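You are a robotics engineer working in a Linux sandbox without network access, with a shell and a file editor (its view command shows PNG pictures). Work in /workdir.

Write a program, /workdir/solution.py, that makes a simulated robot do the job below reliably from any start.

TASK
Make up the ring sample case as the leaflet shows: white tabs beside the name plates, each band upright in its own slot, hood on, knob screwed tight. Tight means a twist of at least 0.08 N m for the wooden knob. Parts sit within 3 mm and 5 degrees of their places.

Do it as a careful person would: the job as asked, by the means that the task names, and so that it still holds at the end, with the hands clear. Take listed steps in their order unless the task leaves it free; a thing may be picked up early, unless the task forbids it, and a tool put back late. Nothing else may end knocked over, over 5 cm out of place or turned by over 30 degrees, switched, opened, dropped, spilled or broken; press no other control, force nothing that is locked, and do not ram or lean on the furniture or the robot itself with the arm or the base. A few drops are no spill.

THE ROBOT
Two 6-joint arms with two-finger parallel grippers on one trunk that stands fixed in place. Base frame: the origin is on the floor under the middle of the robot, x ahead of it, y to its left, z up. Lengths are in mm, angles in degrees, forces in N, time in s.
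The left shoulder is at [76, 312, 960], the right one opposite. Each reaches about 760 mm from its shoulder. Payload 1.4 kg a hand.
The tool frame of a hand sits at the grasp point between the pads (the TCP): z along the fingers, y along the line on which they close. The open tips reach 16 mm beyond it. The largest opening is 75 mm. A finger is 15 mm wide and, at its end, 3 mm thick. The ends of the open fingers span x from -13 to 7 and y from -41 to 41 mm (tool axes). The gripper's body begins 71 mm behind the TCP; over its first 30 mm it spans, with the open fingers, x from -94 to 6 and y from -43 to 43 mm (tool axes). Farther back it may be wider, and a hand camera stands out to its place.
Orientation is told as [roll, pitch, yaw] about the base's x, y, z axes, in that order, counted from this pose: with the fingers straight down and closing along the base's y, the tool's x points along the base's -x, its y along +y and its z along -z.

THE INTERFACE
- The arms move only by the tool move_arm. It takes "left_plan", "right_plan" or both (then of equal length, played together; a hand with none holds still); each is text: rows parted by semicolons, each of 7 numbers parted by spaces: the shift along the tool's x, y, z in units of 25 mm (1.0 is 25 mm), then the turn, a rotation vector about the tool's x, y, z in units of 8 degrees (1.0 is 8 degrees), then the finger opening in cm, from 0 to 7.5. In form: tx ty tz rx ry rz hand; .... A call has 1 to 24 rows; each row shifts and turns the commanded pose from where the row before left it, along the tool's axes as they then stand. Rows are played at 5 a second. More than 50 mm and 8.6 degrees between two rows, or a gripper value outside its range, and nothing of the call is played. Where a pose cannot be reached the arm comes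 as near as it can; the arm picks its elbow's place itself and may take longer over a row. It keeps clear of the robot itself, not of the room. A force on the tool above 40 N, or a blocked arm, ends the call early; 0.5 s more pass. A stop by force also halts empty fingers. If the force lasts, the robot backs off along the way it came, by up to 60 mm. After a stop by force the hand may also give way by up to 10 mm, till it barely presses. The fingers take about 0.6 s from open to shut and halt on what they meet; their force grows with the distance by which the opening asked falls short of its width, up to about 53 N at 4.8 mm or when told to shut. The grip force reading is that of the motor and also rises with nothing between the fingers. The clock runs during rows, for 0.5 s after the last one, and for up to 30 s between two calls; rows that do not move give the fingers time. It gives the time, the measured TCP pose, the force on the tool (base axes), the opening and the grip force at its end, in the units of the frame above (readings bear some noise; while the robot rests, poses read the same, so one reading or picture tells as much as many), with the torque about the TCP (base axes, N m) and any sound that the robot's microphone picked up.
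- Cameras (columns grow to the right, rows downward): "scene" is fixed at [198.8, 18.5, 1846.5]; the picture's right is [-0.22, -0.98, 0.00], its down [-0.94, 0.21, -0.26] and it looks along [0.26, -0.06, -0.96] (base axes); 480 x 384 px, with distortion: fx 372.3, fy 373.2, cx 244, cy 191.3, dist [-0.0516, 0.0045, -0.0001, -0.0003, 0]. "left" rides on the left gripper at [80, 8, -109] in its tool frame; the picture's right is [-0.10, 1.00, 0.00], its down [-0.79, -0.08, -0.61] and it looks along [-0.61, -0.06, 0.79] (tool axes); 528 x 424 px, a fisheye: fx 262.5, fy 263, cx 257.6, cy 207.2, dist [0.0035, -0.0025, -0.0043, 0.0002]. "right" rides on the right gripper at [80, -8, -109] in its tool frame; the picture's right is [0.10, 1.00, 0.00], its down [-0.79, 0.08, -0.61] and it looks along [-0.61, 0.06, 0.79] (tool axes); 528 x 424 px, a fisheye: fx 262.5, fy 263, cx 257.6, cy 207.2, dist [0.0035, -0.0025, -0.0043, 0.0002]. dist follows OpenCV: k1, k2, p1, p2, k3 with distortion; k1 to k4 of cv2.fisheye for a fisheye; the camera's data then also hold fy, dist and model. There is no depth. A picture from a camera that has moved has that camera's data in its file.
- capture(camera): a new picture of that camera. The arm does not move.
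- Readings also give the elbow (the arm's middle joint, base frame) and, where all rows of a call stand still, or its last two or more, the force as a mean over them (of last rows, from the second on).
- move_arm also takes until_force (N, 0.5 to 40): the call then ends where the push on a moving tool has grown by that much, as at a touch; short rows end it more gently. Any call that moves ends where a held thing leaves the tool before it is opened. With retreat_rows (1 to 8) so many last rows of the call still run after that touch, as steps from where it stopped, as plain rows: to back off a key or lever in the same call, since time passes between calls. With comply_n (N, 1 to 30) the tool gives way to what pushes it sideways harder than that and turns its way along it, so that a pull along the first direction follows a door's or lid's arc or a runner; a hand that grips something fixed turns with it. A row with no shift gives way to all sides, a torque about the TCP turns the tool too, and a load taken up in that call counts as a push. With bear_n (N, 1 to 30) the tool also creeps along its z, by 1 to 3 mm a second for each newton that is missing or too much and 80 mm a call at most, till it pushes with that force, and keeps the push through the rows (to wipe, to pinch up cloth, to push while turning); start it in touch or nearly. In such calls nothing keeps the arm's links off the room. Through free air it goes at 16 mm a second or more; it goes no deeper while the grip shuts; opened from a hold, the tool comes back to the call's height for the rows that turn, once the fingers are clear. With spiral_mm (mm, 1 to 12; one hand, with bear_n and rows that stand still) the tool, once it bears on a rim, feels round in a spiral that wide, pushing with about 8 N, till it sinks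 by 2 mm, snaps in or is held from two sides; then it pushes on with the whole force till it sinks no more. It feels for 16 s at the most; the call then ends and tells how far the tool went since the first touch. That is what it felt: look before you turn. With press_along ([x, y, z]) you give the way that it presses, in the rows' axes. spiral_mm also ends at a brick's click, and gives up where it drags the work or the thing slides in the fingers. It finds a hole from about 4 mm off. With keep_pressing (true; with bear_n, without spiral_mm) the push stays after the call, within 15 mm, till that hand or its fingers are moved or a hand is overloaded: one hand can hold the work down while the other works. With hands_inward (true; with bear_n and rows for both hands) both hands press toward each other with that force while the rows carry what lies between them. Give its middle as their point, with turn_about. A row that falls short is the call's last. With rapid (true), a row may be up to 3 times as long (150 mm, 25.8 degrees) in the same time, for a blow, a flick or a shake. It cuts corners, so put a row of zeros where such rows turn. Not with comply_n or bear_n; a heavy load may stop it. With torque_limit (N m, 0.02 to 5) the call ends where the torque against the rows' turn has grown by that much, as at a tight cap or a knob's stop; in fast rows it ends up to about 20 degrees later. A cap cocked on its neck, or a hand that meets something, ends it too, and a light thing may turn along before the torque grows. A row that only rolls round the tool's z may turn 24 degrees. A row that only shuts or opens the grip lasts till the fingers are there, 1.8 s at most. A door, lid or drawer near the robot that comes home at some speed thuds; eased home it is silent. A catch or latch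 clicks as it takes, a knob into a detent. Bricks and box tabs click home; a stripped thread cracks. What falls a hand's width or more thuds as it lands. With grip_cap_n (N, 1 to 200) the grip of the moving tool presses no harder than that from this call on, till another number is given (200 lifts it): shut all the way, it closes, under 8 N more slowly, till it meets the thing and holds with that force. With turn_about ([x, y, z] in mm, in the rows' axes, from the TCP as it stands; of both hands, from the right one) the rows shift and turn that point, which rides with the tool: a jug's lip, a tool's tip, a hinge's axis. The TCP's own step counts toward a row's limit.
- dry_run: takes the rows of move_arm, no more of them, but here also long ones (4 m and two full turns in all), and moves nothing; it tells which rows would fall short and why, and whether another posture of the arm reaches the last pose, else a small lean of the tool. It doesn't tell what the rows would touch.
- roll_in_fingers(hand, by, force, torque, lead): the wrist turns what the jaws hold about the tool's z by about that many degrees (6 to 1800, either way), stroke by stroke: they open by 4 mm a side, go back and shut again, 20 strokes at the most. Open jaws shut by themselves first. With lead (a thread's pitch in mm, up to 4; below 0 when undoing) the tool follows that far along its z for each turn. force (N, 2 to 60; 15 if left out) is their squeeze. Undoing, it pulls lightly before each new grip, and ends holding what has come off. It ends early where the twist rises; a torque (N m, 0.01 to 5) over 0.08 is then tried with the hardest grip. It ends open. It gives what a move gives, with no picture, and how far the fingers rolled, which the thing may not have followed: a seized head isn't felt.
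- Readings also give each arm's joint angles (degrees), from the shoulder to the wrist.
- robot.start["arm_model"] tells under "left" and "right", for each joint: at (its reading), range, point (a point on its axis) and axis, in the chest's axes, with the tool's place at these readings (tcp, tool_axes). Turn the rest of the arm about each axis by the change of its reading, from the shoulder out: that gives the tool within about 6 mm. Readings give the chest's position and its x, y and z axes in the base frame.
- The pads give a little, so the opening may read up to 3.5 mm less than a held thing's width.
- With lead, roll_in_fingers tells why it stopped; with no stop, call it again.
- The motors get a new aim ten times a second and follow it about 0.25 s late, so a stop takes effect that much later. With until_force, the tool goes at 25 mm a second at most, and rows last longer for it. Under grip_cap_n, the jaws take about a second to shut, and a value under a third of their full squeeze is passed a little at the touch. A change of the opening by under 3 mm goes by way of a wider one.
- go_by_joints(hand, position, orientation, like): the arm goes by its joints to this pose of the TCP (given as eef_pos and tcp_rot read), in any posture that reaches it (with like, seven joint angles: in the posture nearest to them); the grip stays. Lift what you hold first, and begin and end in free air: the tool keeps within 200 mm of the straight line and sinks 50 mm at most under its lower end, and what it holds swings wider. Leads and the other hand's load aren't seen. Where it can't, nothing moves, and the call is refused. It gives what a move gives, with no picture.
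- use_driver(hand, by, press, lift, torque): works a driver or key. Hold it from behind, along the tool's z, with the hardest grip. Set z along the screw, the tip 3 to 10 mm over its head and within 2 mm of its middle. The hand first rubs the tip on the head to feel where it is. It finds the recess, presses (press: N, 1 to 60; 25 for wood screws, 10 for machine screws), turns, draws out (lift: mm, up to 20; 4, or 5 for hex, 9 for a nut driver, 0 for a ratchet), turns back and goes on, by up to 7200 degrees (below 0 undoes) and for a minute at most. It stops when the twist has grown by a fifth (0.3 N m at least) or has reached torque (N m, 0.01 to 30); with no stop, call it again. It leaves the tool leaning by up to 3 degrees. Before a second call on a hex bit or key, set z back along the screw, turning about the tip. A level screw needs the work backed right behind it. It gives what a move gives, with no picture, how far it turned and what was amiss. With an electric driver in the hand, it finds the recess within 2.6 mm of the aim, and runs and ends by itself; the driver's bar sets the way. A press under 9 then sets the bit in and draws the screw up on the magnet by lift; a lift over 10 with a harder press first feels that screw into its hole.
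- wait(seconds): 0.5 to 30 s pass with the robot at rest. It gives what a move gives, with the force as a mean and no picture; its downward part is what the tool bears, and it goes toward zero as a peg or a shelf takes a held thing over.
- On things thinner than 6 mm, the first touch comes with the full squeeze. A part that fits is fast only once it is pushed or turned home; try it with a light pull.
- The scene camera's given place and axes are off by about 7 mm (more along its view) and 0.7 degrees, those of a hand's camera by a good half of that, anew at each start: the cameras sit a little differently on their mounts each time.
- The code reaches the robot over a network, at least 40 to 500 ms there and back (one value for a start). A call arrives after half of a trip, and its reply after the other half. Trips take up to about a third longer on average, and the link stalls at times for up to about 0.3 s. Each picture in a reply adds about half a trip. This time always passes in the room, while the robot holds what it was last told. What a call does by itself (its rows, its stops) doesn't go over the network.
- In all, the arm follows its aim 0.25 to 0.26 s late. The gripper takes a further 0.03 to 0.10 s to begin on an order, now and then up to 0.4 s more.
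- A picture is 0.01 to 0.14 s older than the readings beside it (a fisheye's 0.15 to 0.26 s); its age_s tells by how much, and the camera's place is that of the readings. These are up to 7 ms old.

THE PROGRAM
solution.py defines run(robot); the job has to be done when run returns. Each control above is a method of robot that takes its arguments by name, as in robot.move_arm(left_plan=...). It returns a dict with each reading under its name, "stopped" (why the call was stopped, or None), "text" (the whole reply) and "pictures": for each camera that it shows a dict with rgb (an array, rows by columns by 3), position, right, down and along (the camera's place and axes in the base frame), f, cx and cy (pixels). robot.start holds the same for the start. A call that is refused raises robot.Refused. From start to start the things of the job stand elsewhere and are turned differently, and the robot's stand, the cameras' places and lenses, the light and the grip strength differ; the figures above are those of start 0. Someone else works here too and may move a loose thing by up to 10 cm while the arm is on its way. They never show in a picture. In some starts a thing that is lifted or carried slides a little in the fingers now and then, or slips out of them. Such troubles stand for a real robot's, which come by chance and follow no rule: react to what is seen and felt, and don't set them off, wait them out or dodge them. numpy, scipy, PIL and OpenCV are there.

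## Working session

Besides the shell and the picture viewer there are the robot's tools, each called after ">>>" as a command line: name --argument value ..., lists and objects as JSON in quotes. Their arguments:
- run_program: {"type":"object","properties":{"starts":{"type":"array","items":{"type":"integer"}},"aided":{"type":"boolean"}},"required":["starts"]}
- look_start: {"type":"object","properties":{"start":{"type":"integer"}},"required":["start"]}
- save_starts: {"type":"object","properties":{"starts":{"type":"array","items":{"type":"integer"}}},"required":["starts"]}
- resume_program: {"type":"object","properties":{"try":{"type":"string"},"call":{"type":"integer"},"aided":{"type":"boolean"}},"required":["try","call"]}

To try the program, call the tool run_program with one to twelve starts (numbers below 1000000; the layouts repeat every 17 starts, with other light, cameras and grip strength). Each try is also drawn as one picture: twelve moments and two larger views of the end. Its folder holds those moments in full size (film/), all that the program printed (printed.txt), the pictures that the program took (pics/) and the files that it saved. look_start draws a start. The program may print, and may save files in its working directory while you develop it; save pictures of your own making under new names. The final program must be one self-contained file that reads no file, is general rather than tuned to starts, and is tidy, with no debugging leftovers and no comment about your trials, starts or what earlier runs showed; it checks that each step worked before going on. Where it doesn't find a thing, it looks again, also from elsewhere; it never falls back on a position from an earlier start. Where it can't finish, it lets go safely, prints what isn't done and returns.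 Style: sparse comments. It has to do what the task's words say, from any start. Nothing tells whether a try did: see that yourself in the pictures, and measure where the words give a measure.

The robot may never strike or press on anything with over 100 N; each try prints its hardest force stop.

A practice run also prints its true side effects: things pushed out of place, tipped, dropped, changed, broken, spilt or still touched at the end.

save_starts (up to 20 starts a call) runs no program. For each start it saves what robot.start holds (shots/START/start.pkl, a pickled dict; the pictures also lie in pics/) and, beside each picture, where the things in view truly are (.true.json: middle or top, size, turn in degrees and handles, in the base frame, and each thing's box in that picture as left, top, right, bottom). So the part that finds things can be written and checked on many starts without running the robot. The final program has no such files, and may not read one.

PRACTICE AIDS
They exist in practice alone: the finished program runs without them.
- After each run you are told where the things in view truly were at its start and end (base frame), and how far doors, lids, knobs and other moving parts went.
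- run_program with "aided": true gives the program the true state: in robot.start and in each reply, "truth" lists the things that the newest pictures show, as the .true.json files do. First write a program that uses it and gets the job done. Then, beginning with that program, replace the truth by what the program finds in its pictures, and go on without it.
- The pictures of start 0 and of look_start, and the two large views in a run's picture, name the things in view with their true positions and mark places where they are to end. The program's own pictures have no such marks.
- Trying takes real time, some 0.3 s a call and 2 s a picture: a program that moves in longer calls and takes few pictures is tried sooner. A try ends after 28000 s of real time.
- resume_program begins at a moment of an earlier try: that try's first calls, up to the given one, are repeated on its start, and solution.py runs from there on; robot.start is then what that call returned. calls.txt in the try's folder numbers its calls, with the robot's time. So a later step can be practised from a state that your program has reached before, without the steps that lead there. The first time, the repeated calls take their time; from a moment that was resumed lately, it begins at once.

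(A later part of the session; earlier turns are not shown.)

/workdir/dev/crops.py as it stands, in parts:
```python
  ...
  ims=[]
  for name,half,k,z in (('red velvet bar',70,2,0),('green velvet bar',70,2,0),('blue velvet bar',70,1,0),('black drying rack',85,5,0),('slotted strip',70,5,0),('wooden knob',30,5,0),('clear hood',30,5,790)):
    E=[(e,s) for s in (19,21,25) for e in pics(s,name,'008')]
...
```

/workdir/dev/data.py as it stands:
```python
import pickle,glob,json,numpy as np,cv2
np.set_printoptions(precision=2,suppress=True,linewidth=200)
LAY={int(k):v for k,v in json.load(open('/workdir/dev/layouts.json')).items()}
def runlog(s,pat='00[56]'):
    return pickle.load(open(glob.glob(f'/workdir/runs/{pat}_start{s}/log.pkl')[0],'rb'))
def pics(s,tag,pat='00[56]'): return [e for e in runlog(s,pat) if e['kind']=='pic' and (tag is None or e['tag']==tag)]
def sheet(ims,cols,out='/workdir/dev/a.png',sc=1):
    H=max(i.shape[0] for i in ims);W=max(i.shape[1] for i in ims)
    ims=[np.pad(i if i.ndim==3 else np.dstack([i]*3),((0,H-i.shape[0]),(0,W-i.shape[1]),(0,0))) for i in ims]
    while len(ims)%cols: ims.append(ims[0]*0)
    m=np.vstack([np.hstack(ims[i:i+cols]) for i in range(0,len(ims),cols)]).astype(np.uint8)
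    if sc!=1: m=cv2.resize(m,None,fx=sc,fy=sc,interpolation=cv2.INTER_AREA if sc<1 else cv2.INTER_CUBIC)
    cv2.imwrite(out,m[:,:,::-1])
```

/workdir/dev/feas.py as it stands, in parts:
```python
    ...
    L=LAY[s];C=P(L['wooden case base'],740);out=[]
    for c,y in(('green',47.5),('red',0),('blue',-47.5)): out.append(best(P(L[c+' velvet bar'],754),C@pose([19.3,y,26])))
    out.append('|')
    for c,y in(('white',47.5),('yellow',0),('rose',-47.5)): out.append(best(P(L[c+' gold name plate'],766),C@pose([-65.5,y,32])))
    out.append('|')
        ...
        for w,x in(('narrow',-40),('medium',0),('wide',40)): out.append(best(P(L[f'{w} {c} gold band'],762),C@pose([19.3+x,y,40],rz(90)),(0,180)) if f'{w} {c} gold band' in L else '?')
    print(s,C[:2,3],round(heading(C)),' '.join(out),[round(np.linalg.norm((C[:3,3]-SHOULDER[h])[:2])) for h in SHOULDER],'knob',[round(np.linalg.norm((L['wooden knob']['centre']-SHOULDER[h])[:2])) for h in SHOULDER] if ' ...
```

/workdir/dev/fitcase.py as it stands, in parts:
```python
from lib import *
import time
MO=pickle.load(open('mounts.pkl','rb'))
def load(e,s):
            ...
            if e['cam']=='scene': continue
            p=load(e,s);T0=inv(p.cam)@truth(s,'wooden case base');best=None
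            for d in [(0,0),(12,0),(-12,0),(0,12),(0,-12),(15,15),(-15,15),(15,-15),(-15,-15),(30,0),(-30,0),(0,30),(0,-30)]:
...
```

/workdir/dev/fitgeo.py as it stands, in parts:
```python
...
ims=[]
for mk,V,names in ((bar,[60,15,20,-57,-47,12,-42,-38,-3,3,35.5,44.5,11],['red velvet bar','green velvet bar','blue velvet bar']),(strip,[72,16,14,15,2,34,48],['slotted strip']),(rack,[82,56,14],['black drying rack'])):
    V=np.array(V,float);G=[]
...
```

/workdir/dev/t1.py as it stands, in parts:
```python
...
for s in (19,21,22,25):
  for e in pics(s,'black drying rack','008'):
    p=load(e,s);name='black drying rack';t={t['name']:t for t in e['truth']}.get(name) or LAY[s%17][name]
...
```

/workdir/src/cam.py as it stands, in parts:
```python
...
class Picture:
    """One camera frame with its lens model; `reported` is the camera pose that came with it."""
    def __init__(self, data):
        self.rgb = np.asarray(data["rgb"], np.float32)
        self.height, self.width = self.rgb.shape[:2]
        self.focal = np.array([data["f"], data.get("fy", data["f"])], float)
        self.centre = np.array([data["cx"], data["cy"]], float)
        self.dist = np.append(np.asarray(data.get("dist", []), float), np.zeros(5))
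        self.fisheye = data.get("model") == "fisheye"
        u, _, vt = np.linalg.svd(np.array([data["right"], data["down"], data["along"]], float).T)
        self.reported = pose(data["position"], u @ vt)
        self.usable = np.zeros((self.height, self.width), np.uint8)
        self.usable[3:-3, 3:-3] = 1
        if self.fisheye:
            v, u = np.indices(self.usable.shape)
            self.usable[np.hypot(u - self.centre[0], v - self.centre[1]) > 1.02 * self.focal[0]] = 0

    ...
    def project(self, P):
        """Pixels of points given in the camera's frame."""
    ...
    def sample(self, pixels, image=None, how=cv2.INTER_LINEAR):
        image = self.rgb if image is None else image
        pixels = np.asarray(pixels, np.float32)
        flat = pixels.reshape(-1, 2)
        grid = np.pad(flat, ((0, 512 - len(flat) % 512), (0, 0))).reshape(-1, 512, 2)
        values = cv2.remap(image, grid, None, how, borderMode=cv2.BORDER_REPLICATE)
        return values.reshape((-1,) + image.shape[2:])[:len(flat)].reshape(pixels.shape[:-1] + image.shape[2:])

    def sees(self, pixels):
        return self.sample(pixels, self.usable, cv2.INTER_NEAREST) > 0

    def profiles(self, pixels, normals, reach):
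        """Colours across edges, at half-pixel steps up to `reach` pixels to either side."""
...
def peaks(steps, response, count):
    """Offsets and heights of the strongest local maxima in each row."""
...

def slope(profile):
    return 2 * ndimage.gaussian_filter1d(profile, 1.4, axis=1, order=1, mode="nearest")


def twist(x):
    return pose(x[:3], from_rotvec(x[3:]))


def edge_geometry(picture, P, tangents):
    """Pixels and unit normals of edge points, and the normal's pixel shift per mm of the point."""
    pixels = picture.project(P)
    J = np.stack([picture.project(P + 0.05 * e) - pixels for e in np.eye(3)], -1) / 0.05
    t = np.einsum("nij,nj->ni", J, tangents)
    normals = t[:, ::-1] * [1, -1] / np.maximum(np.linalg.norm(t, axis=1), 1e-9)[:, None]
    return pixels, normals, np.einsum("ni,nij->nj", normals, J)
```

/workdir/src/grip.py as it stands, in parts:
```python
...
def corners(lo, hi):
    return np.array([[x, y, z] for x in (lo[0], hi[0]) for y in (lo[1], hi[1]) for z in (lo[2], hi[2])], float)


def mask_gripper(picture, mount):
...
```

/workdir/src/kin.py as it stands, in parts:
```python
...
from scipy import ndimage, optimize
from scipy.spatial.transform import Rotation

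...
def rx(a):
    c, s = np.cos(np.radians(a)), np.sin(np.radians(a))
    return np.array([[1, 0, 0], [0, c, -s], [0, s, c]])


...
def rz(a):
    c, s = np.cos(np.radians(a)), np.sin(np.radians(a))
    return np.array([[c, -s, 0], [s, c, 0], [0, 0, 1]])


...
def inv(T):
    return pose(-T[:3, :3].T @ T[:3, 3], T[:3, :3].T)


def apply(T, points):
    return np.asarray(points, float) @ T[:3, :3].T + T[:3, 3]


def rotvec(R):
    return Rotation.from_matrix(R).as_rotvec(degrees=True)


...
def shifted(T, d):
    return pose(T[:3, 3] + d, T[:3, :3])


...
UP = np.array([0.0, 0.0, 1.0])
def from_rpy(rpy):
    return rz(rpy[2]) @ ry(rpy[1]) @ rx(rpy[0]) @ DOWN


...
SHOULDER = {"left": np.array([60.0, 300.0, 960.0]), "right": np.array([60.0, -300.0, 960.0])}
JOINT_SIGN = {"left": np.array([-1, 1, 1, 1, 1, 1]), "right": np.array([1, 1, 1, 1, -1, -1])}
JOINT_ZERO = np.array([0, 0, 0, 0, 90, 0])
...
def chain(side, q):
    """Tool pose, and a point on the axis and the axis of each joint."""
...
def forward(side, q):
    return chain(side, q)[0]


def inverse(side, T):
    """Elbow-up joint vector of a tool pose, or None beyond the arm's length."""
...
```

```bash
cd /workdir && cp -r src dev/src_old && sed -i 's#/workdir/src/#/workdir/dev/src_old/#' dev/lib.py && cp dev/lib.py dev/lib_old.py && sed -i 's/from lib import/from lib_old import/' dev/fitcase.py && cat > dev/lib.py <<'E'
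import os
from data import *
for _f in open('/workdir/dev/order').read().split():
    _p=f'/workdir/src/{_f}.py'
    if os.path.exists(_p): exec(compile(open(_p).read(),_p,'exec'))
E
echo kin cam grip shapes parts world arm find plan job > dev/order
sed -i 's/^from scipy.spatial.transform import Rotation/from scipy.spatial import ConvexHull\nfrom scipy.spatial.transform import Rotation/' src/kin.py
cat > src/shapes.py <<'E'


# ------------------------------------------------------- colours and shapes
# Colours hold for pictures that are balanced on the table's colour.

TABLE = 740.0
COLOURS = {"table": (100, 122, 96), "deck": (205, 160, 95), "walnut": (92, 66, 48), "slot": (60, 42, 25),
           "green": (24, 85, 53), "red": (110, 25, 33), "blue": (24, 38, 95), "tab": (205, 205, 182),
           "hollow": (8, 10, 10), "rack": (60, 64, 60), "strip": (135, 100, 62), "rose": (195, 130, 95),
           "yellow": (165, 132, 38), "white": (160, 163, 150), "knob": (75, 52, 38), "brass": (170, 135, 45),
           "glass": (98, 124, 112), "paper": (205, 200, 180)}
PAINT = {name: k for k, name in enumerate(COLOURS)}
PALETTE = np.array(list(COLOURS.values()), float)
SIDE_SHADE = 0.55


def tint(rgb):
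    return (rgb - rgb.mean(-1, keepdims=True)) / (rgb.sum(-1, keepdims=True) + 20)


class Block:
    """A box with pockets (x0, x1, y0, y1, floor height, floor colour, wall colour) in its top."""

    def __init__(self, lo, hi, colour, pockets=()):
        self.lo, self.hi = np.array(lo, float), np.array(hi, float)
        self.colour, self.pockets = colour, pockets
        self.vertices = corners(lo, hi)

        def loop(x0, x1, y0, y1, z):
            c = [(x0, y0, z), (x1, y0, z), (x1, y1, z), (x0, y1, z)]
            return [(c[k], c[(k + 1) % 4]) for k in range(4)]

        top, foot = (loop(lo[0], hi[0], lo[1], hi[1], z) for z in (hi[2], lo[2]))
        rims = [s for pocket in pockets for s in loop(*pocket[:4], hi[2])]
        segments = np.array(top + rims + foot + [(a[0], b[0]) for a, b in zip(top, foot)], float)
        counts = [max(1, round(np.linalg.norm(b - a) ** 0.7 / 1.3) - 1) for a, b in segments]
        t = np.concatenate([(np.arange(n) + 1) / (n + 1) for n in counts])
        index = np.repeat(np.arange(len(segments)), counts)
        tangents = (segments[:, 1] - segments[:, 0])[index]
        self._edges = segments[index, 0] + t[:, None] * tangents, tangents, index

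    def edges(self, eye):
        """Points on the edges, their directions and the number of the edge that each lies on."""
        return self._edges

    def cast(self, origin, rays):
        """Distance, colour index and shading of where each ray meets the block."""
        a, b = (self.lo - origin) / rays, (self.hi - origin) / rays
        enter = np.minimum(a, b)
        distance = enter.max(1)
        distance[(distance > np.maximum(a, b).min(1)) | (distance < 0)] = np.inf
        level = enter.argmax(1) == 2
        paint = np.full(len(rays), PAINT[self.colour])
        on_top = np.flatnonzero(level & np.isfinite(distance) & (rays[:, 2] < 0))
        x, y = (origin[:2] + distance[on_top, None] * rays[on_top, :2]).T
        for x0, x1, y0, y1, floor, floor_colour, wall_colour in self.pockets:
            k = on_top[(x > x0) & (x < x1) & (y > y0) & (y < y1)]
            leave = np.maximum(([x0, y0, floor] - origin) / rays[k], ([x1, y1, self.hi[2]] - origin) / rays[k])
            distance[k], level[k] = leave.min(1), leave.argmin(1) == 2
            paint[k] = np.where(level[k], PAINT[floor_colour], PAINT[wall_colour])
        return distance, paint, np.where(level, 1.0, SIDE_SHADE)


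class Round:
    """A convex turned solid, given by (radius, height) pairs."""

    def __init__(self, profile, colour, turned=np.eye(3)):
        angles = np.radians(np.arange(0, 360, 10))
        self.vertices = np.array([[r * np.cos(a), r * np.sin(a), z] for r, z in profile for a in angles]) @ turned.T
        self.colour, self.lo, self.hi = colour, self.vertices.min(0), self.vertices.max(0)
        self.hull = ConvexHull(self.vertices)
        self.planes = np.unique(self.hull.equations.round(6), axis=0)

    def edges(self, eye):
        front = self.hull.equations @ np.append(eye, 1) > 0
        face, k = np.nonzero(front[:, None] & ~front[self.hull.neighbors])
        a, b = (self.vertices[self.hull.simplices[face, (k + j) % 3]] for j in (1, 2))
        return (a + b) / 2, b - a, (a + b > self.lo + self.hi) @ [1, 2, 4]

    def cast(self, origin, rays):
        rate = rays @ self.planes[:, :3].T
        t = -(self.planes @ np.append(origin, 1)) / rate
        distance = np.where(rate < 0, t, 0).max(1)
        distance[distance > np.where(rate > 0, t, np.inf).min(1)] = np.inf
        return distance, np.full(len(rays), PAINT[self.colour]), np.full(len(rays), 0.85)


class Shape:
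    def __init__(self, *solids):
        self.solids = solids
        self.vertices = np.vstack([solid.vertices for solid in solids])
        self.lo, self.hi = self.vertices.min(0), self.vertices.max(0)
        self.middle, self.radius = (self.lo + self.hi) / 2, np.linalg.norm(self.hi - self.lo) / 2
        self.colour = solids[0].colour


def cast(scene, rays, through_glass=True):
    """Distance, colour index and colour along rays, for (shape, pose in the camera's frame) pairs."""
    distance = np.full(len(rays), np.inf)
    paint, shade = np.zeros(len(rays), int), np.ones(len(rays))
    for shape, T in scene:
        middle = apply(T, shape.middle)
        near = np.flatnonzero(middle @ middle - (rays @ middle) ** 2 < shape.radius ** 2)
        if not len(near):
            continue
        origin, local = inv(T)[:3, 3], rays[near] @ T[:3, :3] + 1e-12
        for solid in shape.solids:
            if not (through_glass and solid.colour == "glass"):
                d, p, s = solid.cast(origin, local)
                nearer = d < distance[near]
                k = near[nearer]
                distance[k], paint[k], shade[k] = d[nearer], p[nearer], s[nearer]
    return distance, paint, PALETTE[paint] * shade[:, None]


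def table_gain(picture, camera):
    """The factors on the picture's channels that give the table its standard colour, if it shows."""
    x, y = np.meshgrid(np.arange(200, 720, 8.0), np.arange(-480, 560, 8.0))
    pixels = picture.project(apply(inv(camera), np.stack([x, y, 0 * x + TABLE], -1).reshape(-1, 3)))
    colours = picture.sample(pixels[picture.sees(pixels)])
    r, g, b = np.log(colours + 1).T
    like = (g - r > 0.04) & (g - r < 0.55) & (g - b > 0.02) & (g - b < 0.6) & (2 * g - r - b > 0.27) & (g > 3.4)
    if like.sum() < 30:
        return None
    colours = colours[like]
    return PALETTE[0] / np.median(colours[colours[:, 1] >= np.percentile(colours[:, 1], 35)], 0)


class Matches:
    """Edge points of one solid with the places where the picture may show each of them."""

    def __init__(self, picture, solid, T, scene, reach):
        points, tangents, segment = solid.edges(inv(T)[:3, 3])
        P = apply(T, points)
        pixels, normals, _ = edge_geometry(picture, P, tangents @ T[:3, :3].T)
        k = np.flatnonzero(picture.sees(pixels + 2 * normals) & picture.sees(pixels - 2 * normals))
        length = np.linalg.norm(P[k], axis=1)
        k = k[cast(scene, P[k] / length[:, None])[0] > length - 1.0]
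        if solid.colour == "glass":
            eye = inv(T)[:3, 3]
            outer = (points[k] < solid.lo + 0.1) & (eye < solid.lo) | (points[k] > solid.hi - 0.1) & (eye > solid.hi)
            k = k[outer.any(1) & (tangents[k, 2] == 0)]
            self.offsets, self.quality = self._brass_lines(*picture.profiles(pixels[k], normals[k], reach + 1))
            self.trust = np.ones(len(k))
        else:
            beside = pixels[k] + np.array([-2.4, -0.4, 0.4, 2.4])[:, None, None] * normals[k]
            _, paint, colour = cast(scene, picture.rays(beside.reshape(-1, 2)))
            paint, colour = paint.reshape(4, len(k)), colour.reshape(4, len(k), 3)
            step = colour[2] - colour[1]
            size = np.linalg.norm(step, axis=1)
            crowding = np.maximum(*(((colour[j + 1] - colour[j]) * step).sum(1) for j in (0, 2)))
            keep = (size > 30) & (crowding < 0.4 * size ** 2)
            k, paint, colour = k[keep], paint[1:3, keep], colour[1:3, keep]
            crease = paint[0] == paint[1]
            plain = crease | (paint == PAINT["hollow"]).any(0)
            self.offsets, self.quality = self._steps(*picture.profiles(pixels[k], normals[k], reach + 1), colour, plain)
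            self.trust = np.where(crease, 0.4, 1.0)
        self.picture, self.points, self.normals, self.pixels = picture, points[k], normals[k], pixels[k]
        self.variance = 0.3 + 0.06 * np.bincount(segment[k])[segment[k]]

    @staticmethod
    def _brass_lines(steps, profile):
        ridge = -4 * ndimage.gaussian_filter1d(profile[..., 0] - profile[..., 2], 1.8, axis=1, order=2, mode="nearest")
        offsets, height = peaks(steps, ridge, 3)
        return offsets, np.clip(height / 6, 0, 1) ** 2

    @staticmethod
    def _steps(steps, profile, colour, plain):
        """Edges like the expected step; where the tint should change, a shadow's edge does not count."""
        step, turn = colour[1] - colour[0], tint(colour[1]) - tint(colour[0])
        size, turn_size = np.linalg.norm(step, axis=1)[:, None], np.linalg.norm(turn, axis=1)[:, None]
        change = slope(profile)
        strength = np.linalg.norm(change, axis=2)
        aligned = np.clip(2.5 * np.einsum("nsc,nc->ns", change, step / size) / (strength + 1e-6) - 0.7, 0, 1)
        tinted = np.einsum("nsc,nc->ns", slope(tint(profile), 2.4), turn / (turn_size ** 2 + 1e-9))
        tinted = np.clip(9 * tinted - 0.35, 0, 1)
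        clear_turn = (turn_size > 0.05) | (colour == PALETTE[0]).all(2).any(0)[:, None]
        gate = np.where(clear_turn & ~plain[:, None], tinted * (0.7 + 0.3 * aligned), aligned)
        offsets, height = peaks(steps, strength, 6)
        gate = np.take_along_axis(gate, np.round(2 * (offsets - steps[0])).astype(int), 1)
        return offsets, gate * np.clip(height / (0.08 * size + 3), 0, 1) ** 2

    def residuals(self, T, scale):
        """Pixel misses, their weights, the points in the camera's frame and the misses' gradients."""
        P = apply(T, self.points)
        across = (self.picture.project(P + 0.05 * np.eye(4, 3)[:, None]) - self.pixels) * self.normals
        across = across.sum(2)
        miss = self.offsets - across[3][:, None]
        weight = self.quality / (1 + (miss / scale) ** 2) ** 2
        best = np.arange(len(P)), weight.argmax(1)
        return miss[best], weight[best] * self.trust, P, (across[:3] - across[3]).T / 0.05
E
python3 - <<'E'
p='/workdir/src/cam.py';s=open(p).read()
s=s.replace("def slope(profile):\n    return 2 * ndimage.gaussian_filter1d(profile, 1.4,","def slope(profile, blur=1.4):\n    return 2 * ndimage.gaussian_filter1d(profile, blur,")
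open(p,'w').write(s)
E
cat > src/parts.py <<'E'


# ------------------------------------------------------------------- parts
# A part's frame has z up as the part stands in the case, and y across its thin side.
# The case's x runs from the plate slots along the pockets.

ROWS = {"white": 47.5, "yellow": 0.0, "rose": -47.5}
VELVET = {"white": "green", "yellow": "red", "rose": "blue"}
BAND_WIDTH = {"wide": 8.0, "medium": 5.5, "narrow": 3.0}
BAND_SLOT = {"wide": 40.0, "medium": 0.0, "narrow": -40.0}
POCKET_X, PLATE_X, FLOOR, DECK = 19.3, -65.55, 12.0, 20.0
RACK_SLOTS = [(x, y) for x in (-58, 0, 58) for y in (-42, 0, 42)]
STRIP_SLOTS = (-48, 0, 48)

CASE = Shape(Block((-100, -86, 0), (100, 86, FLOOR), "walnut"),
             Block((-90, -75, FLOOR), (90, 75, DECK), "deck",
                   [(POCKET_X - 61.2, POCKET_X + 61.2, y - 16, y + 16, FLOOR, "walnut", "deck") for y in ROWS.values()]
                   + [(PLATE_X - 15.7, PLATE_X + 15.7, y - 2.6, y + 2.6, FLOOR, "slot", "slot") for y in ROWS.values()]))
RACK = Shape(Block((-82, -56, 0), (82, 56, 14), "rack"))
STRIP = Shape(Block((-72, -16, 0), (72, 16, 14), "strip"))
HOOD = Shape(Block((-93, -78, 0), (93, 78, 45), "glass"), Round([(10, 45), (10, 47)], "brass"),
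             Round([(3, 47), (3, 57)], "brass"))
KNOB = Shape(Round([(8, 0), (13, 14), (13, 18), (11, 22), (6, 24)], "knob"))


def bar_shape(colour):
    slots = [(BAND_SLOT[size] - width / 2 - 0.5, BAND_SLOT[size] + width / 2 + 0.5, -11.2, 11.2, 10, "hollow", "hollow")
             for size, width in BAND_WIDTH.items()]
    return Shape(Block((-60, -15, 0), (60, 15, 20), colour, [(-58.3, -47.8, -11.3, 11.3, 19.99, "tab", "tab")] + slots))


def plate_shape(metal):
    return Shape(Block((-15, -2, 0), (15, 2, 28), metal))


def band_shape(metal, width):
    return Shape(Round([(9.8, -width / 2), (10.5, -width / 5), (10.5, width / 5), (9.8, width / 2)], metal, rx(90)))
E
cat > src/world.py <<'E'


# ------------------------------------------------------------- world model

def adjoint(T):
    """Turns a small twist in the frame T into one in the base frame."""
    R = T[:3, :3]
    return np.block([[R, np.radians(np.cross(T[:3, 3], R.T).T)], [np.zeros((3, 3)), R]])


def planar(shift, turn):
    return np.array([shift, shift, 0, 0, 0, turn], float)


class Body:
    """A thing whose pose is estimated relative to what carries it: the table, another body or a hand."""

    def __init__(self, world, name, shape):
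        self.world, self.name, self.shape = world, name, shape
        self.block = world.add(np.zeros(6))
        self.parent = self.rest = None
        world.bodies.append(self)

    def put(self, parent, rest, sigma):
        self.parent, self.rest = parent, rest
        self.world.fade(self.block, 0, sigma)

    def forget(self):
        self.parent = self.rest = None

    def loosen(self, sigma):
        self.world.P[self.block, self.block] += np.diag(np.square(sigma))

    @property
    def known(self):
        return self.rest is not None and (self.parent is None or self.parent.known)

    @property
    def local(self):
        return self.rest @ twist(self.world.x[self.block])

    @property
    def pose(self):
        return self.parent.pose @ self.local if self.parent else self.local

    @property
    def middle(self):
        return apply(self.pose, self.shape.middle)

    def sensitivity(self):
        S = self.parent.sensitivity() if self.parent else np.zeros((6, len(self.world.x)))
        S[:, self.block] = adjoint(self.pose)
        return S


class World:
    """A Kalman filter over the arms' calibration and the poses of all things, fed by edges in pictures."""

    def __init__(self):
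        self.x, self.P = np.zeros(0), np.zeros((0, 0))
        self.bodies = []

    def add(self, sigma):
        block = slice(len(self.x), len(self.x) + len(sigma))
        self.x, self.P = np.pad(self.x, (0, len(sigma))), np.pad(self.P, (0, len(sigma)))
        self.fade(block, 0, sigma)
        return block

    def fade(self, block, keep, sigma):
        self.x[block] *= keep
        self.P[block] *= keep
        self.P[:, block] *= keep
        self.P[block, block] += (1 - keep ** 2) * np.diag(np.square(sigma))

    def scene(self, camera, without=()):
        return [(body.shape, inv(camera) @ body.pose) for body in self.bodies if body.known and body not in without]

    def _solve(self, prior, H, g):
        P = np.linalg.solve(np.eye(len(prior)) + self.P @ H, self.P)
        self.x = prior + P @ (g + H @ (self.x - prior))
        return (P + P.T) / 2

    def measure(self, G, miss, sigma):
        weighted = G.T / np.square(sigma)
        self.P = self._solve(self.x, weighted @ G, weighted @ miss)

    def fit(self, arm, picture, bodies, reaches):
        """Bring the bodies' edges onto the picture's; tells for each how well and on how many points it fits."""
        prior = self.x.copy()
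        for reach in reaches:
            camera = arm.camera
            scene = self.scene(camera)
            matches = {body: [Matches(picture, solid, inv(camera) @ body.pose, scene, reach)
                              for solid in body.shape.solids] for body in bodies}
            relative = {body: adjoint(inv(camera)) @ (body.sensitivity() - arm.sensitivity()) for body in bodies}
            for scale in np.geomspace(0.8 * reach, 0.3 * reach, 4):
                H, g, camera = np.zeros_like(self.P), np.zeros_like(self.x), arm.camera
                for body in bodies:
                    T, G = inv(camera) @ body.pose, relative[body]
                    for match in matches[body]:
                        miss, weight, P, J = match.residuals(T, scale)
                        J = np.hstack([J, np.radians(np.cross(P, J))])
                        weighted = J.T * weight / (match.variance * max(1, scale))
                        H += G.T @ (weighted @ J) @ G
                        g += G.T @ (weighted @ miss)
                covariance = self._solve(prior, H, g)
        self.P = covariance
        return {body: self._agreement(matches[body], inv(arm.camera) @ body.pose) for body in bodies}

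    @staticmethod
    def _agreement(matches, T):
        """The share of edge points that found their edge, along the direction in which it is least."""
        found, sought = 1.2 * np.eye(2), 2 * np.eye(2)
        for match in matches:
            _, weight, _, J = match.residuals(T, 1.5)
            J = J[:, :2] / np.linalg.norm(J[:, :2], axis=1, keepdims=True)
            found += J.T * weight @ J
            sought += J.T * match.trust @ J
        return np.linalg.eigvals(np.linalg.solve(sought, found)).real.min(), sum(len(m.points) for m in matches)
E
cat > src/arm.py <<'E'


# -------------------------------------------------------------------- arms

BACKLASH = np.array([0.18, 0.08, 0.02, 0.05, 0.09, 0.06])
SLACK = np.array([0.6, 0.6, 0.5, 0.15, 0.15, 0.1])
JOINT_GAIN = np.array([0, 0.011, 0.006, -0.008, -0.005, 0])
MID_POSTURE = np.array([0, 45, 80, 55, 0, 0])
PULSE_THRESHOLD = np.array([0.5, 2.4, 1.3, 0.95, 0.95, 1.1])


def jacobian(side, q):
    T, points, axes = chain(side, q)
    return np.vstack([np.radians(np.cross(axes, T[:3, 3] - points).T), axes.T])


def difference(A, B):
    """Shift and turn, in base axes, that lead from B to A."""
    return np.append(A[:3, 3] - B[:3, 3], rotvec(A[:3, :3] @ B[:3, :3].T))


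def friction(side, q):
    """The middle and the half width of the band by which a joint's aim may lead without moving it."""
    T, points, axes = chain(side, q)
    centres = np.vstack([(points[1:4] + points[2:5]) / 2, points[4], apply(T, [-35, 0, -100])])
    weights = np.outer([1.4, 1.0, 0.5, 0.4, 0.7], [0, 0, -9.81e-3])
    load = np.array([np.cross(centres - points[j], weights)[max(j - 1, 0):].sum(0) @ axes[j] for j in range(6)])
    return load * [0, -0.02, -0.055, 0, -0.5, 0], [0.25, 0.1, 0.1, 0.5, 0.6, 0.55] + abs(load) * [0, 0.125, 0.15, 0.6, 0.6, 0]


class Arm:
    """One arm: its readings, the estimate of its true pose, and moves that allow for its joints' friction."""

    known = True

    def __init__(self, robot, world, side):
        self.robot, self.world, self.side = robot, world, side
        self.offsets = world.add([1.5, 0.8, 0.8, 2, 2.5, 2.5])
        self.gains = world.add([0.003, 0.005, 0.005, 0.005, 0.005, 0.001])
        self.base = world.add([3, 3, 2, 0.25, 0.25, 0])
        self.flange = world.add([1.5, 1.5, 1.5, 0.4, 0.4, 0.4])
        self.slack = world.add(SLACK)
        self.mount = CAMERA_MOUNT[side]
        self.gain = np.ones(3)
        self.q, self.lag = None, np.zeros(6)
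        self.read(robot.start)
        self.aim, self.opening = self.q.copy(), 75.0

    def read(self, reply):
        joints = (np.delete(reply[self.side + "_joint angles"], 2) - JOINT_ZERO) * JOINT_SIGN[self.side]
        tool = pose(reply[self.side + "_eef_pos"], from_rpy(reply[self.side + "_tcp_rot"]))
        J = jacobian(self.side, joints)
        noise = np.diag([9, 9, 9, 1.5, 1.5, 1.5])
        q = joints + J.T @ np.linalg.solve(J @ J.T + noise, difference(tool, forward(self.side, joints)))
        if self.q is not None:
            self.lag = np.clip(self.lag - (q - self.q), -BACKLASH, BACKLASH)
            self.world.fade(self.slack, 0.97 * np.exp(-np.abs(q - self.q).sum() / 60), SLACK)
        self.q, self.reply, self.gap = q, reply, reply[self.side + "_finger_gap"]

    def _frames(self):
        x = self.world.x
        base = pose(SHOULDER[self.side]) @ twist(x[self.base]) @ pose(-SHOULDER[self.side])
        return base, twist(x[self.flange] + x[self.slack]), x[self.offsets], JOINT_GAIN + x[self.gains]

    def pose_at(self, q):
        base, flange, offsets, gains = self._frames()
        return base @ forward(self.side, q + offsets + gains * (q - MID_POSTURE)) @ flange

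    def joints_for(self, T):
        base, flange, offsets, gains = self._frames()
        q = inverse(self.side, inv(base) @ T @ inv(flange))
        return None if q is None else (q - offsets + gains * MID_POSTURE) / (1 + gains)

    @property
    def pose(self):
        return self.pose_at(self.q + self.lag)

    @property
    def camera(self):
        return self.pose @ self.mount

    def sensitivity(self):
        S = np.zeros((6, len(self.world.x)))
        _, points, axes = chain(self.side, self.q + self.world.x[self.offsets])
        S[:, self.offsets] = np.vstack([np.radians(np.cross(points, axes).T), axes.T])
        S[:, self.gains] = S[:, self.offsets] * (self.q - MID_POSTURE)
        S[:, self.base] = adjoint(pose(SHOULDER[self.side]))
        S[:, self.flange] = S[:, self.slack] = adjoint(self.pose)
        return S

    def capture(self):
        picture = Picture(self.robot.capture(camera=self.side)["pictures"][self.side])
        picture.gap = self.gap
        return picture

    def prepare(self, picture):
        mask_gripper(picture, self.mount)
        gain = table_gain(picture, self.camera)
        self.gain = self.gain if gain is None else gain
        picture.rgb = picture.rgb * self.gain.astype(np.float32)
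        return picture

    def play(self, aims, **options):
        """Send joint aims as rows; false if the robot ended them early."""
        for first in range(0, len(aims), 24):
            rows = []
            for aim in aims[first:first + 24]:
                step = inv(forward(self.side, self.aim)) @ forward(self.side, aim)
                rows.append(" ".join("%.5f" % v for v in (*step[:3, 3] / 25, *rotvec(step[:3, :3]) / 8, self.opening / 10)))
                self.aim = aim
            self.read(self.robot.move_arm(**{self.side + "_plan": ";".join(rows)}, **options))
            if self.reply["stopped"] or "out of reach" in self.reply["text"]:
                self.aim = self.q.copy()
                return False
        return True

    def between(self, start, end, stride=40.0):
        """Joint aims from start to end, at most `stride` mm and a row's turn apart."""
        count = 1
        while True:
            aims = [start + (end - start) * k / count for k in range(count + 1)]
            poses = [forward(self.side, aim) for aim in aims]
            steps = np.array([difference(a, b) for a, b in zip(poses, poses[1:])])
            worst = max(np.linalg.norm(steps[:, :3], axis=1).max() / stride, np.linalg.norm(steps[:, 3:], axis=1).max() / 8.4)
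            if worst <= 1:
                return aims[1:]
            count = max(count + 1, int(count * worst))

    def drive(self, *postures, stride=40.0, hold=3):
        """Go through the postures, each joint led by its friction band, and come to rest without strain."""
        aims, q, lag = [self.aim], self.q, self.lag
        for posture in postures:
            sense = np.sign(posture - q - lag) * (np.abs(posture - q - lag) > 0.04)
            lag = np.where(sense == 0, lag, -sense * BACKLASH)
            for at, pace in ((q, 48.0), (posture - lag, stride)):
                middle, band = friction(self.side, at)
                aims += self.between(aims[-1], at + middle + sense * band, pace)
            q = posture - lag
        return self.play(aims[1:] + [aims[-1]] * hold + self.between(aims[-1], q + middle + 0.3 * sense * band))

    def nudge(self, step):
        """Turn joints by fractions of a degree, with one short pulse that just overcomes their friction."""
        middle = self.q + friction(self.side, self.q)[0]
        sense = np.sign(step) * (np.abs(step) > 0.04)
        peak = middle + sense * (PULSE_THRESHOLD + (np.abs(step) + BACKLASH + sense * self.lag) / 0.55)
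        return self.play(self.between(self.aim, middle, 48) + self.between(middle, peak, 48) + self.between(peak, middle, 48))

    def fingers(self, opening, **options):
        self.opening = opening
        return self.play([self.aim] * 2, **options)
E
cat > src/find.py <<'E'


# ---------------------------------------------------------- finding things

def likeness(picture, colour):
    """How much each pixel looks like the colour, from 0 to 1."""
    if colour not in picture.maps:
        rgb, standard = cv2.GaussianBlur(picture.rgb, (0, 0), 0.8), PALETTE[PAINT[colour]]
        hue = tint(standard)
        strength = np.linalg.norm(hue)
        off = tint(rgb) - hue
        along = off @ hue / strength
        across = np.sum(off ** 2, -1) - along ** 2
        light = np.log((rgb.sum(-1) + 20) / (standard.sum() + 20))
        distance = (along / (0.015 + 0.4 * strength)) ** 2 + across / (0.015 + 0.17 * strength) ** 2 + (light / 0.65) ** 2
        picture.maps[colour] = (1 / (1 + distance ** 2)).astype(np.float32)
    return picture.maps[colour]


def top_view(shape, stance, step):
    """What a shape shows from above, as (colour, height, points, weight); a rim around it counts against."""
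    line = np.arange(-shape.radius - 3 * step, shape.radius + 3 * step, step / 2)
    x, y = np.meshgrid(line, line)
    eye = apply(stance, shape.middle) + 1e5 * UP
    rays = np.stack([x, y, 0 * x - 1e5], -1).reshape(-1, 3)
    rays /= np.linalg.norm(rays, axis=1)[:, None]
    distance, paint, _ = cast([(shape, shifted(stance, -eye))], rays, through_glass=False)
    points, height = eye[:2] + np.stack([x, y], -1).reshape(-1, 2), eye[2] - distance
    inside = np.isfinite(distance)
    layers = [(colour, np.median(height[paint == k]), points[paint == k], np.mean(paint[inside] == k) ** 0.4)
              for colour, k in PAINT.items() if (paint == k).any() and colour not in ("table", "hollow")]
    main = max(layers, key=lambda layer: layer[3])
    away = ndimage.distance_transform_edt(~inside.reshape(x.shape)).ravel()
    layers.append((main[0], main[1], points[(away > 1) & (away < 6)], -0.6 * main[3]))
    total = sum(abs(layer[3]) for layer in layers)
    return [(colour, z, points, weight / total) for colour, z, points, weight in layers]


def search(picture, camera, shape, stance, span, turns):
    """The best match of a shape within `span` mm of its stance and turned by one of `turns`: (score, pose)."""
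    step = np.clip(shape.radius / 18, 1.5, 4.0)
    centre = stance[:3, 3] * [1, 1, 0]
    layers = top_view(shape, shifted(stance, -centre), step)
    half = int(max(np.linalg.norm(layer[2], axis=1).max() for layer in layers) / step + 1)
    line = step * np.arange(-half - int(span / step), half + int(span / step) + 1)
    x, y = np.meshgrid(line, line, indexing="ij")
    maps = []
    for colour, z, _, _ in layers:
        pixels = picture.project(apply(inv(camera), centre + np.stack([x, y, 0 * x + z], -1)))
        maps.append((2 * picture.sample(pixels, likeness(picture, colour)) - 0.8) * picture.sees(pixels))
    best = -np.inf, stance
    for turn in turns:
        score = 0
        for plane, (_, _, points, weight) in zip(maps, layers):
            kernel = np.zeros((2 * half + 1, 2 * half + 1), np.float32)
            cells = np.round(points @ rz(turn)[:2, :2].T / step).astype(int) + half
            np.add.at(kernel, tuple(cells.T), weight / len(points))
            score = score + cv2.matchTemplate(plane, kernel, cv2.TM_CCORR)
        i, j = np.unravel_index(score.argmax(), score.shape)
        if score[i, j] > best[0]:
            best = score[i, j], pose(centre + [line[i + half], line[j + half], 0], rz(turn)) @ shifted(stance, -centre)
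    return best
E
sed -i 's/^        self.usable = np.zeros((self.height, self.width), np.uint8)/        self.maps = {}\n&/' src/cam.py
cat > dev/off.py <<'E'
from lib import *
import time
MO=pickle.load(open('mounts.pkl','rb'))
class FakeArm(Arm):
    def read(s,r): s.q=np.zeros(6)
class FR: start=None
SH={'wooden case base':CASE,'black drying rack':RACK,'slotted strip':STRIP,'clear hood':HOOD,'wooden knob':KNOB,**{c+' velvet bar':bar_shape(c) for c in VELVET.values()},**{c+' gold name plate':plate_shape(c) for c in VELVET},**{f'{z} {c} gold band':band_shape(c,w) for c in VELVET for z,w in BAND_WIDTH.items()}}
def tpose(t): return pose([*t['centre'][:2],t['centre'][2] if 'band' in t['name'] else t['foot_top_z'][0]],rz(t['yaw']))
def setup(s):
    W=World();A={h:FakeArm(FR,W,h) for h in SHOULDER}
    for h in A: A[h].mount=MO[h,s]
    L=dict(LAY[s%17])
    for e in pics(s,None):
        for t in e['truth'] or []: L.setdefault(t['name'],t)
    B={n:Body(W,n,SH[n]) for n in SH if n in L}
    for n,b in B.items():
        par=B.get('black drying rack') if 'band' in n else B.get('slotted strip') if 'plate' in n else None
        b.put(par,(inv(par.pose) if par else np.eye(4))@tpose(L[n]),planar(.4,.4))
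    return W,A,B
def getpic(A,e):
    a=A[e['h']];a.q=e['q'];a.world.fade(a.slack,0,SLACK*3);p=Picture(e['pic']);p.gap=e['gap'];return a,a.prepare(p)
def overlay(W,a,p,bodies,sc=2):
    im=np.clip(cv2.resize(p.rgb,None,fx=sc,fy=sc,interpolation=cv2.INTER_CUBIC),0,255);cam=a.camera;S=W.scene(cam)
    for b in bodies:
        for so in b.shape.solids:
            T=inv(cam)@b.pose;m=Matches(p,so,T,S,3);r,w,P,J=m.residuals(T,1.2)
            for x,ww in zip(p.project(P),w/m.trust): cv2.circle(im,(int((x[0]+.5)*sc),int((x[1]+.5)*sc)),1,(0,255,255) if ww>.3 else (255,0,0),-1)
    return im
E
cat > dev/t3.py <<'E'
from off import *
ims=[];DATA=[]
for s in (19,21,22,25):
    W,A,B=setup(s)
    for e in pics(s,None,'008'):
        for t in e['truth']:
            if 'bar' in t['name']: B[t['name']].put(None,tpose(t),planar(.4,.4))
        a,p=getpic(A,e);t0=time.time();bs=[b for b in B.values() if 'band' not in b.name]
        r=W.fit(a,p,bs,(20,12,6,3) if e['tag']=='open' else (8,4,3))
        DATA.append((s,e['tag'],p,a.camera,{n:b.pose for n,b in B.items()}))
        if s==21: print(s,e['tag'],'%.2f'%(time.time()-t0),' '.join('%s:%.2f/%d'%(b.name[0]+b.name[-4:],*v) for b,v in r.items() if v[1]>10))
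        if s==21 and e['tag'] in('clear hood','wooden knob','black drying rack'): ims.append(overlay(W,a,p,B.values())[:540,130:930])
pickle.dump(DATA,open('d8.pkl','wb'))
sheet([ims[i] for i in (4,5,7,9,10,12)],2)
E
cd dev; OMP_NUM_THREADS=1 python3 t3.py
```

```text
Traceback (most recent call last):
  File "/workdir/dev/t3.py", line 4, in <module>
    W,A,B=setup(s)
          ~~~~~^^^
  File "/workdir/dev/off.py", line 18, in setup
    b.put(par,(inv(par.pose) if par else np.eye(4))@tpose(L[n]),planar(.4,.4))
                                                    ~~~~~^^^^^^
  File "/workdir/dev/off.py", line 8, in tpose
    def tpose(t): return pose([*t['centre'][:2],t['centre'][2] if 'band' in t['name'] else t['foot_top_z'][0]],rz(t['yaw']))
                                                                                           ~^^^^^^^^^^^^^^
KeyError: 'foot_top_z'
```

View /workdir/dev/a.png

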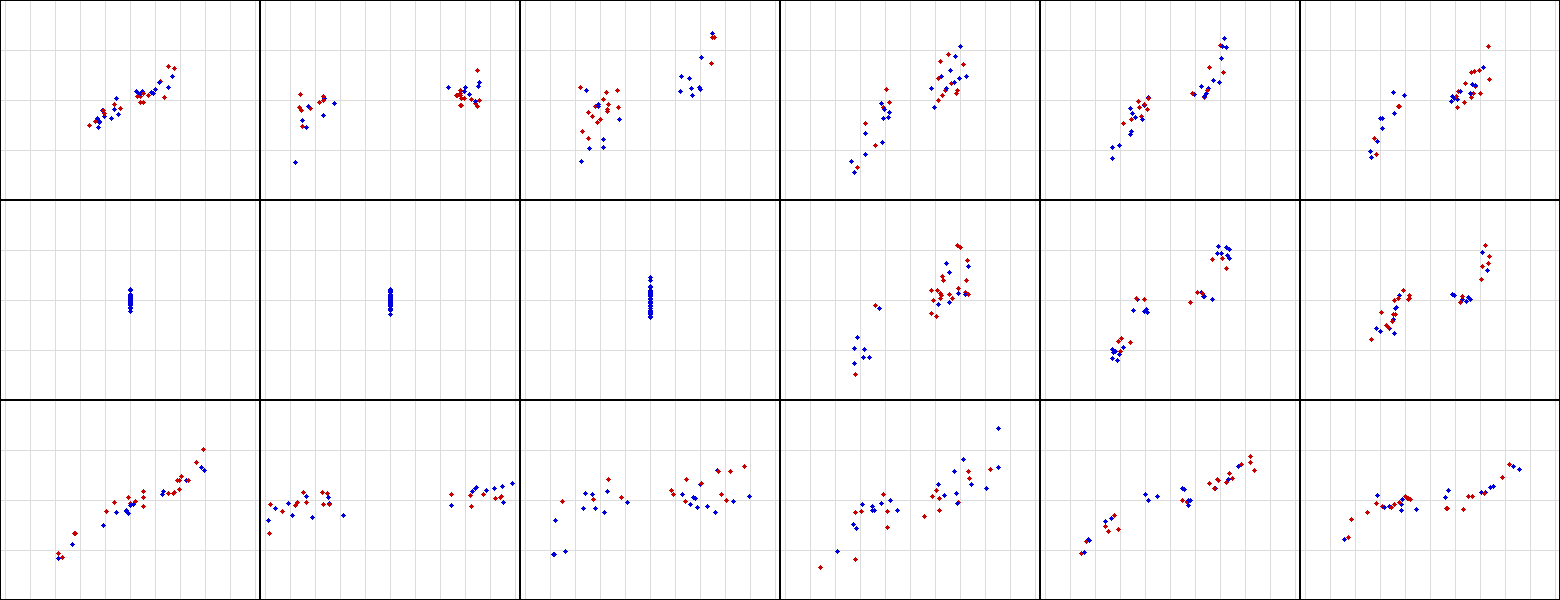

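```bash
cd /workdir/dev && sed -i "s/else t\['foot_top_z'\]\[0\]/else 746 if 'plate' in t['name'] else 740/" off.py && OMP_NUM_THREADS=1 python3 t3.py
```

```text
21 open 0.50 wbase:0.73/541 brack:0.38/82 strip:0.63/86 chood:0.33/67 wknob:0.22/42 g bar:0.73/133 r bar:0.79/158 b bar:0.71/152 wlate:0.39/26 ylate:0.56/26 rlate:0.67/26
21 open 0.50 wbase:0.70/488 brack:0.53/99 strip:0.63/87 chood:0.50/176 wknob:0.43/42 g bar:0.78/146 r bar:0.77/153 b bar:0.76/154 wlate:0.42/26 ylate:0.65/26 rlate:0.61/26
21 open 0.48 wbase:0.72/542 brack:0.43/96 strip:0.23/19 chood:0.56/196 wknob:0.55/42 g bar:0.85/143 r bar:0.77/155 b bar:0.78/145
21 blue velvet bar 0.31 wbase:0.58/390 brack:0.43/73 strip:0.59/86 chood:0.47/49 wknob:0.21/42 g bar:0.87/62 r bar:0.85/122 b bar:0.78/148 wlate:0.43/26 ylate:0.66/26 rlate:0.50/26
21 blue velvet bar 0.28 wbase:0.54/267 brack:0.54/103 chood:0.27/151 r bar:0.77/100 b bar:0.75/154
21 blue velvet bar 0.29 wbase:0.60/417 brack:0.53/116 strip:0.74/63 r bar:0.88/28 b bar:0.78/153 wlate:0.41/26 ylate:0.55/26
21 red velvet bar 0.25 wbase:0.58/71 brack:0.47/85 chood:0.62/76 r bar:0.77/151 b bar:0.75/139
21 red velvet bar 0.24 wbase:0.49/118 brack:0.37/114 r bar:0.77/141 b bar:0.87/111
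21 red velvet bar 0.26 wbase:0.66/327 brack:0.53/52 g bar:0.78/93 r bar:0.85/148 b bar:0.77/133
21 green velvet bar 0.20 g bar:0.81/153
21 green velvet bar 0.28 wbase:0.55/189 brack:0.27/37 chood:0.25/190 wknob:0.14/44 g bar:0.72/153 r bar:0.74/154 b bar:0.77/29
21 green velvet bar 0.22 brack:0.48/88 g bar:0.84/139 b bar:0.89/42
21 black drying rack 0.23 wbase:0.36/50 brack:0.63/79 r bar:0.70/92 b bar:0.85/139
21 black drying rack 0.21 brack:0.68/76 g bar:0.84/71
21 black drying rack 0.23 wbase:0.37/64 brack:0.76/81 r bar:0.75/159 b bar:0.78/139
21 black drying rack 0.20 brack:0.57/119 g bar:0.84/60 b bar:0.88/28
21 black drying rack 0.20 brack:0.63/65 g bar:0.85/66
21 open 0.48 wbase:0.79/513 brack:0.62/139 strip:0.72/86 chood:0.73/174 wknob:0.81/42 r bar:0.75/55 b bar:0.77/140 wlate:0.50/26 ylate:0.42/26 rlate:0.74/26
21 open 0.47 wbase:0.78/511 brack:0.57/140 strip:0.84/43 chood:0.82/177 wknob:0.84/42 g bar:0.77/44 r bar:0.74/147 b bar:0.77/141 wlate:0.59/15 ylate:0.50/26
21 open 0.48 wbase:0.77/501 brack:0.65/19 strip:0.65/79 chood:0.67/214 wknob:0.83/42 g bar:0.75/138 r bar:0.77/152 b bar:0.84/120 wlate:0.41/31 ylate:0.59/31 rlate:0.79/31
21 slotted strip 0.22 strip:0.67/77 chood:0.85/65 wlate:0.29/31 ylate:0.66/27 rlate:0.59/26
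21 slotted strip 0.29 wbase:0.79/299 strip:0.60/88 chood:0.89/51 wknob:0.52/42 g bar:0.50/91 r bar:0.61/147 b bar:0.62/107 wlate:0.53/26 ylate:0.61/26 rlate:0.28/27
21 slotted strip 0.17 strip:0.61/55 chood:0.75/113 wlate:0.67/27 ylate:0.66/17 rlate:0.42/26
21 slotted strip 0.16 strip:0.55/94 chood:0.72/132 wlate:0.31/27 ylate:0.72/26 rlate:0.63/26
21 wooden knob 0.15 wbase:0.79/136 strip:0.68/59 chood:0.80/38 wknob:0.45/42 wlate:0.52/27 ylate:0.72/26
21 wooden knob 0.15 wbase:0.64/149 strip:0.15/40 chood:0.63/119 wknob:0.49/42 wlate:0.60/13
21 wooden knob 0.14 wbase:0.81/169 strip:0.83/43 chood:0.82/58 wknob:0.67/38 wlate:0.53/13 ylate:0.69/26
21 clear hood 0.17 wbase:0.60/15 strip:0.84/86 chood:0.83/103 wlate:0.49/26 ylate:0.84/26 rlate:0.73/26
21 clear hood 0.18 wbase:0.68/274 brack:0.40/45 strip:0.23/38 chood:0.81/148 wknob:0.62/42 wlate:0.50/26 rlate:0.66/26
21 clear hood 0.18 wbase:0.68/107 strip:0.76/61 chood:0.91/107 wknob:0.74/28 g bar:0.59/83 r bar:0.54/155 wlate:0.54/26 rlate:0.74/26
21 clear hood 0.14 strip:0.64/78 chood:0.90/118 wlate:0.42/26 ylate:0.75/26 rlate:0.86/31
21 clear hood 0.14 wbase:0.65/24 strip:0.74/79 chood:0.86/101 wlate:0.61/26 ylate:0.74/26 rlate:0.81/26
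21 clear hood 0.17 wbase:0.59/57 strip:0.45/77 chood:0.87/110 wknob:0.55/34 ylate:0.77/26 rlate:0.65/21
```

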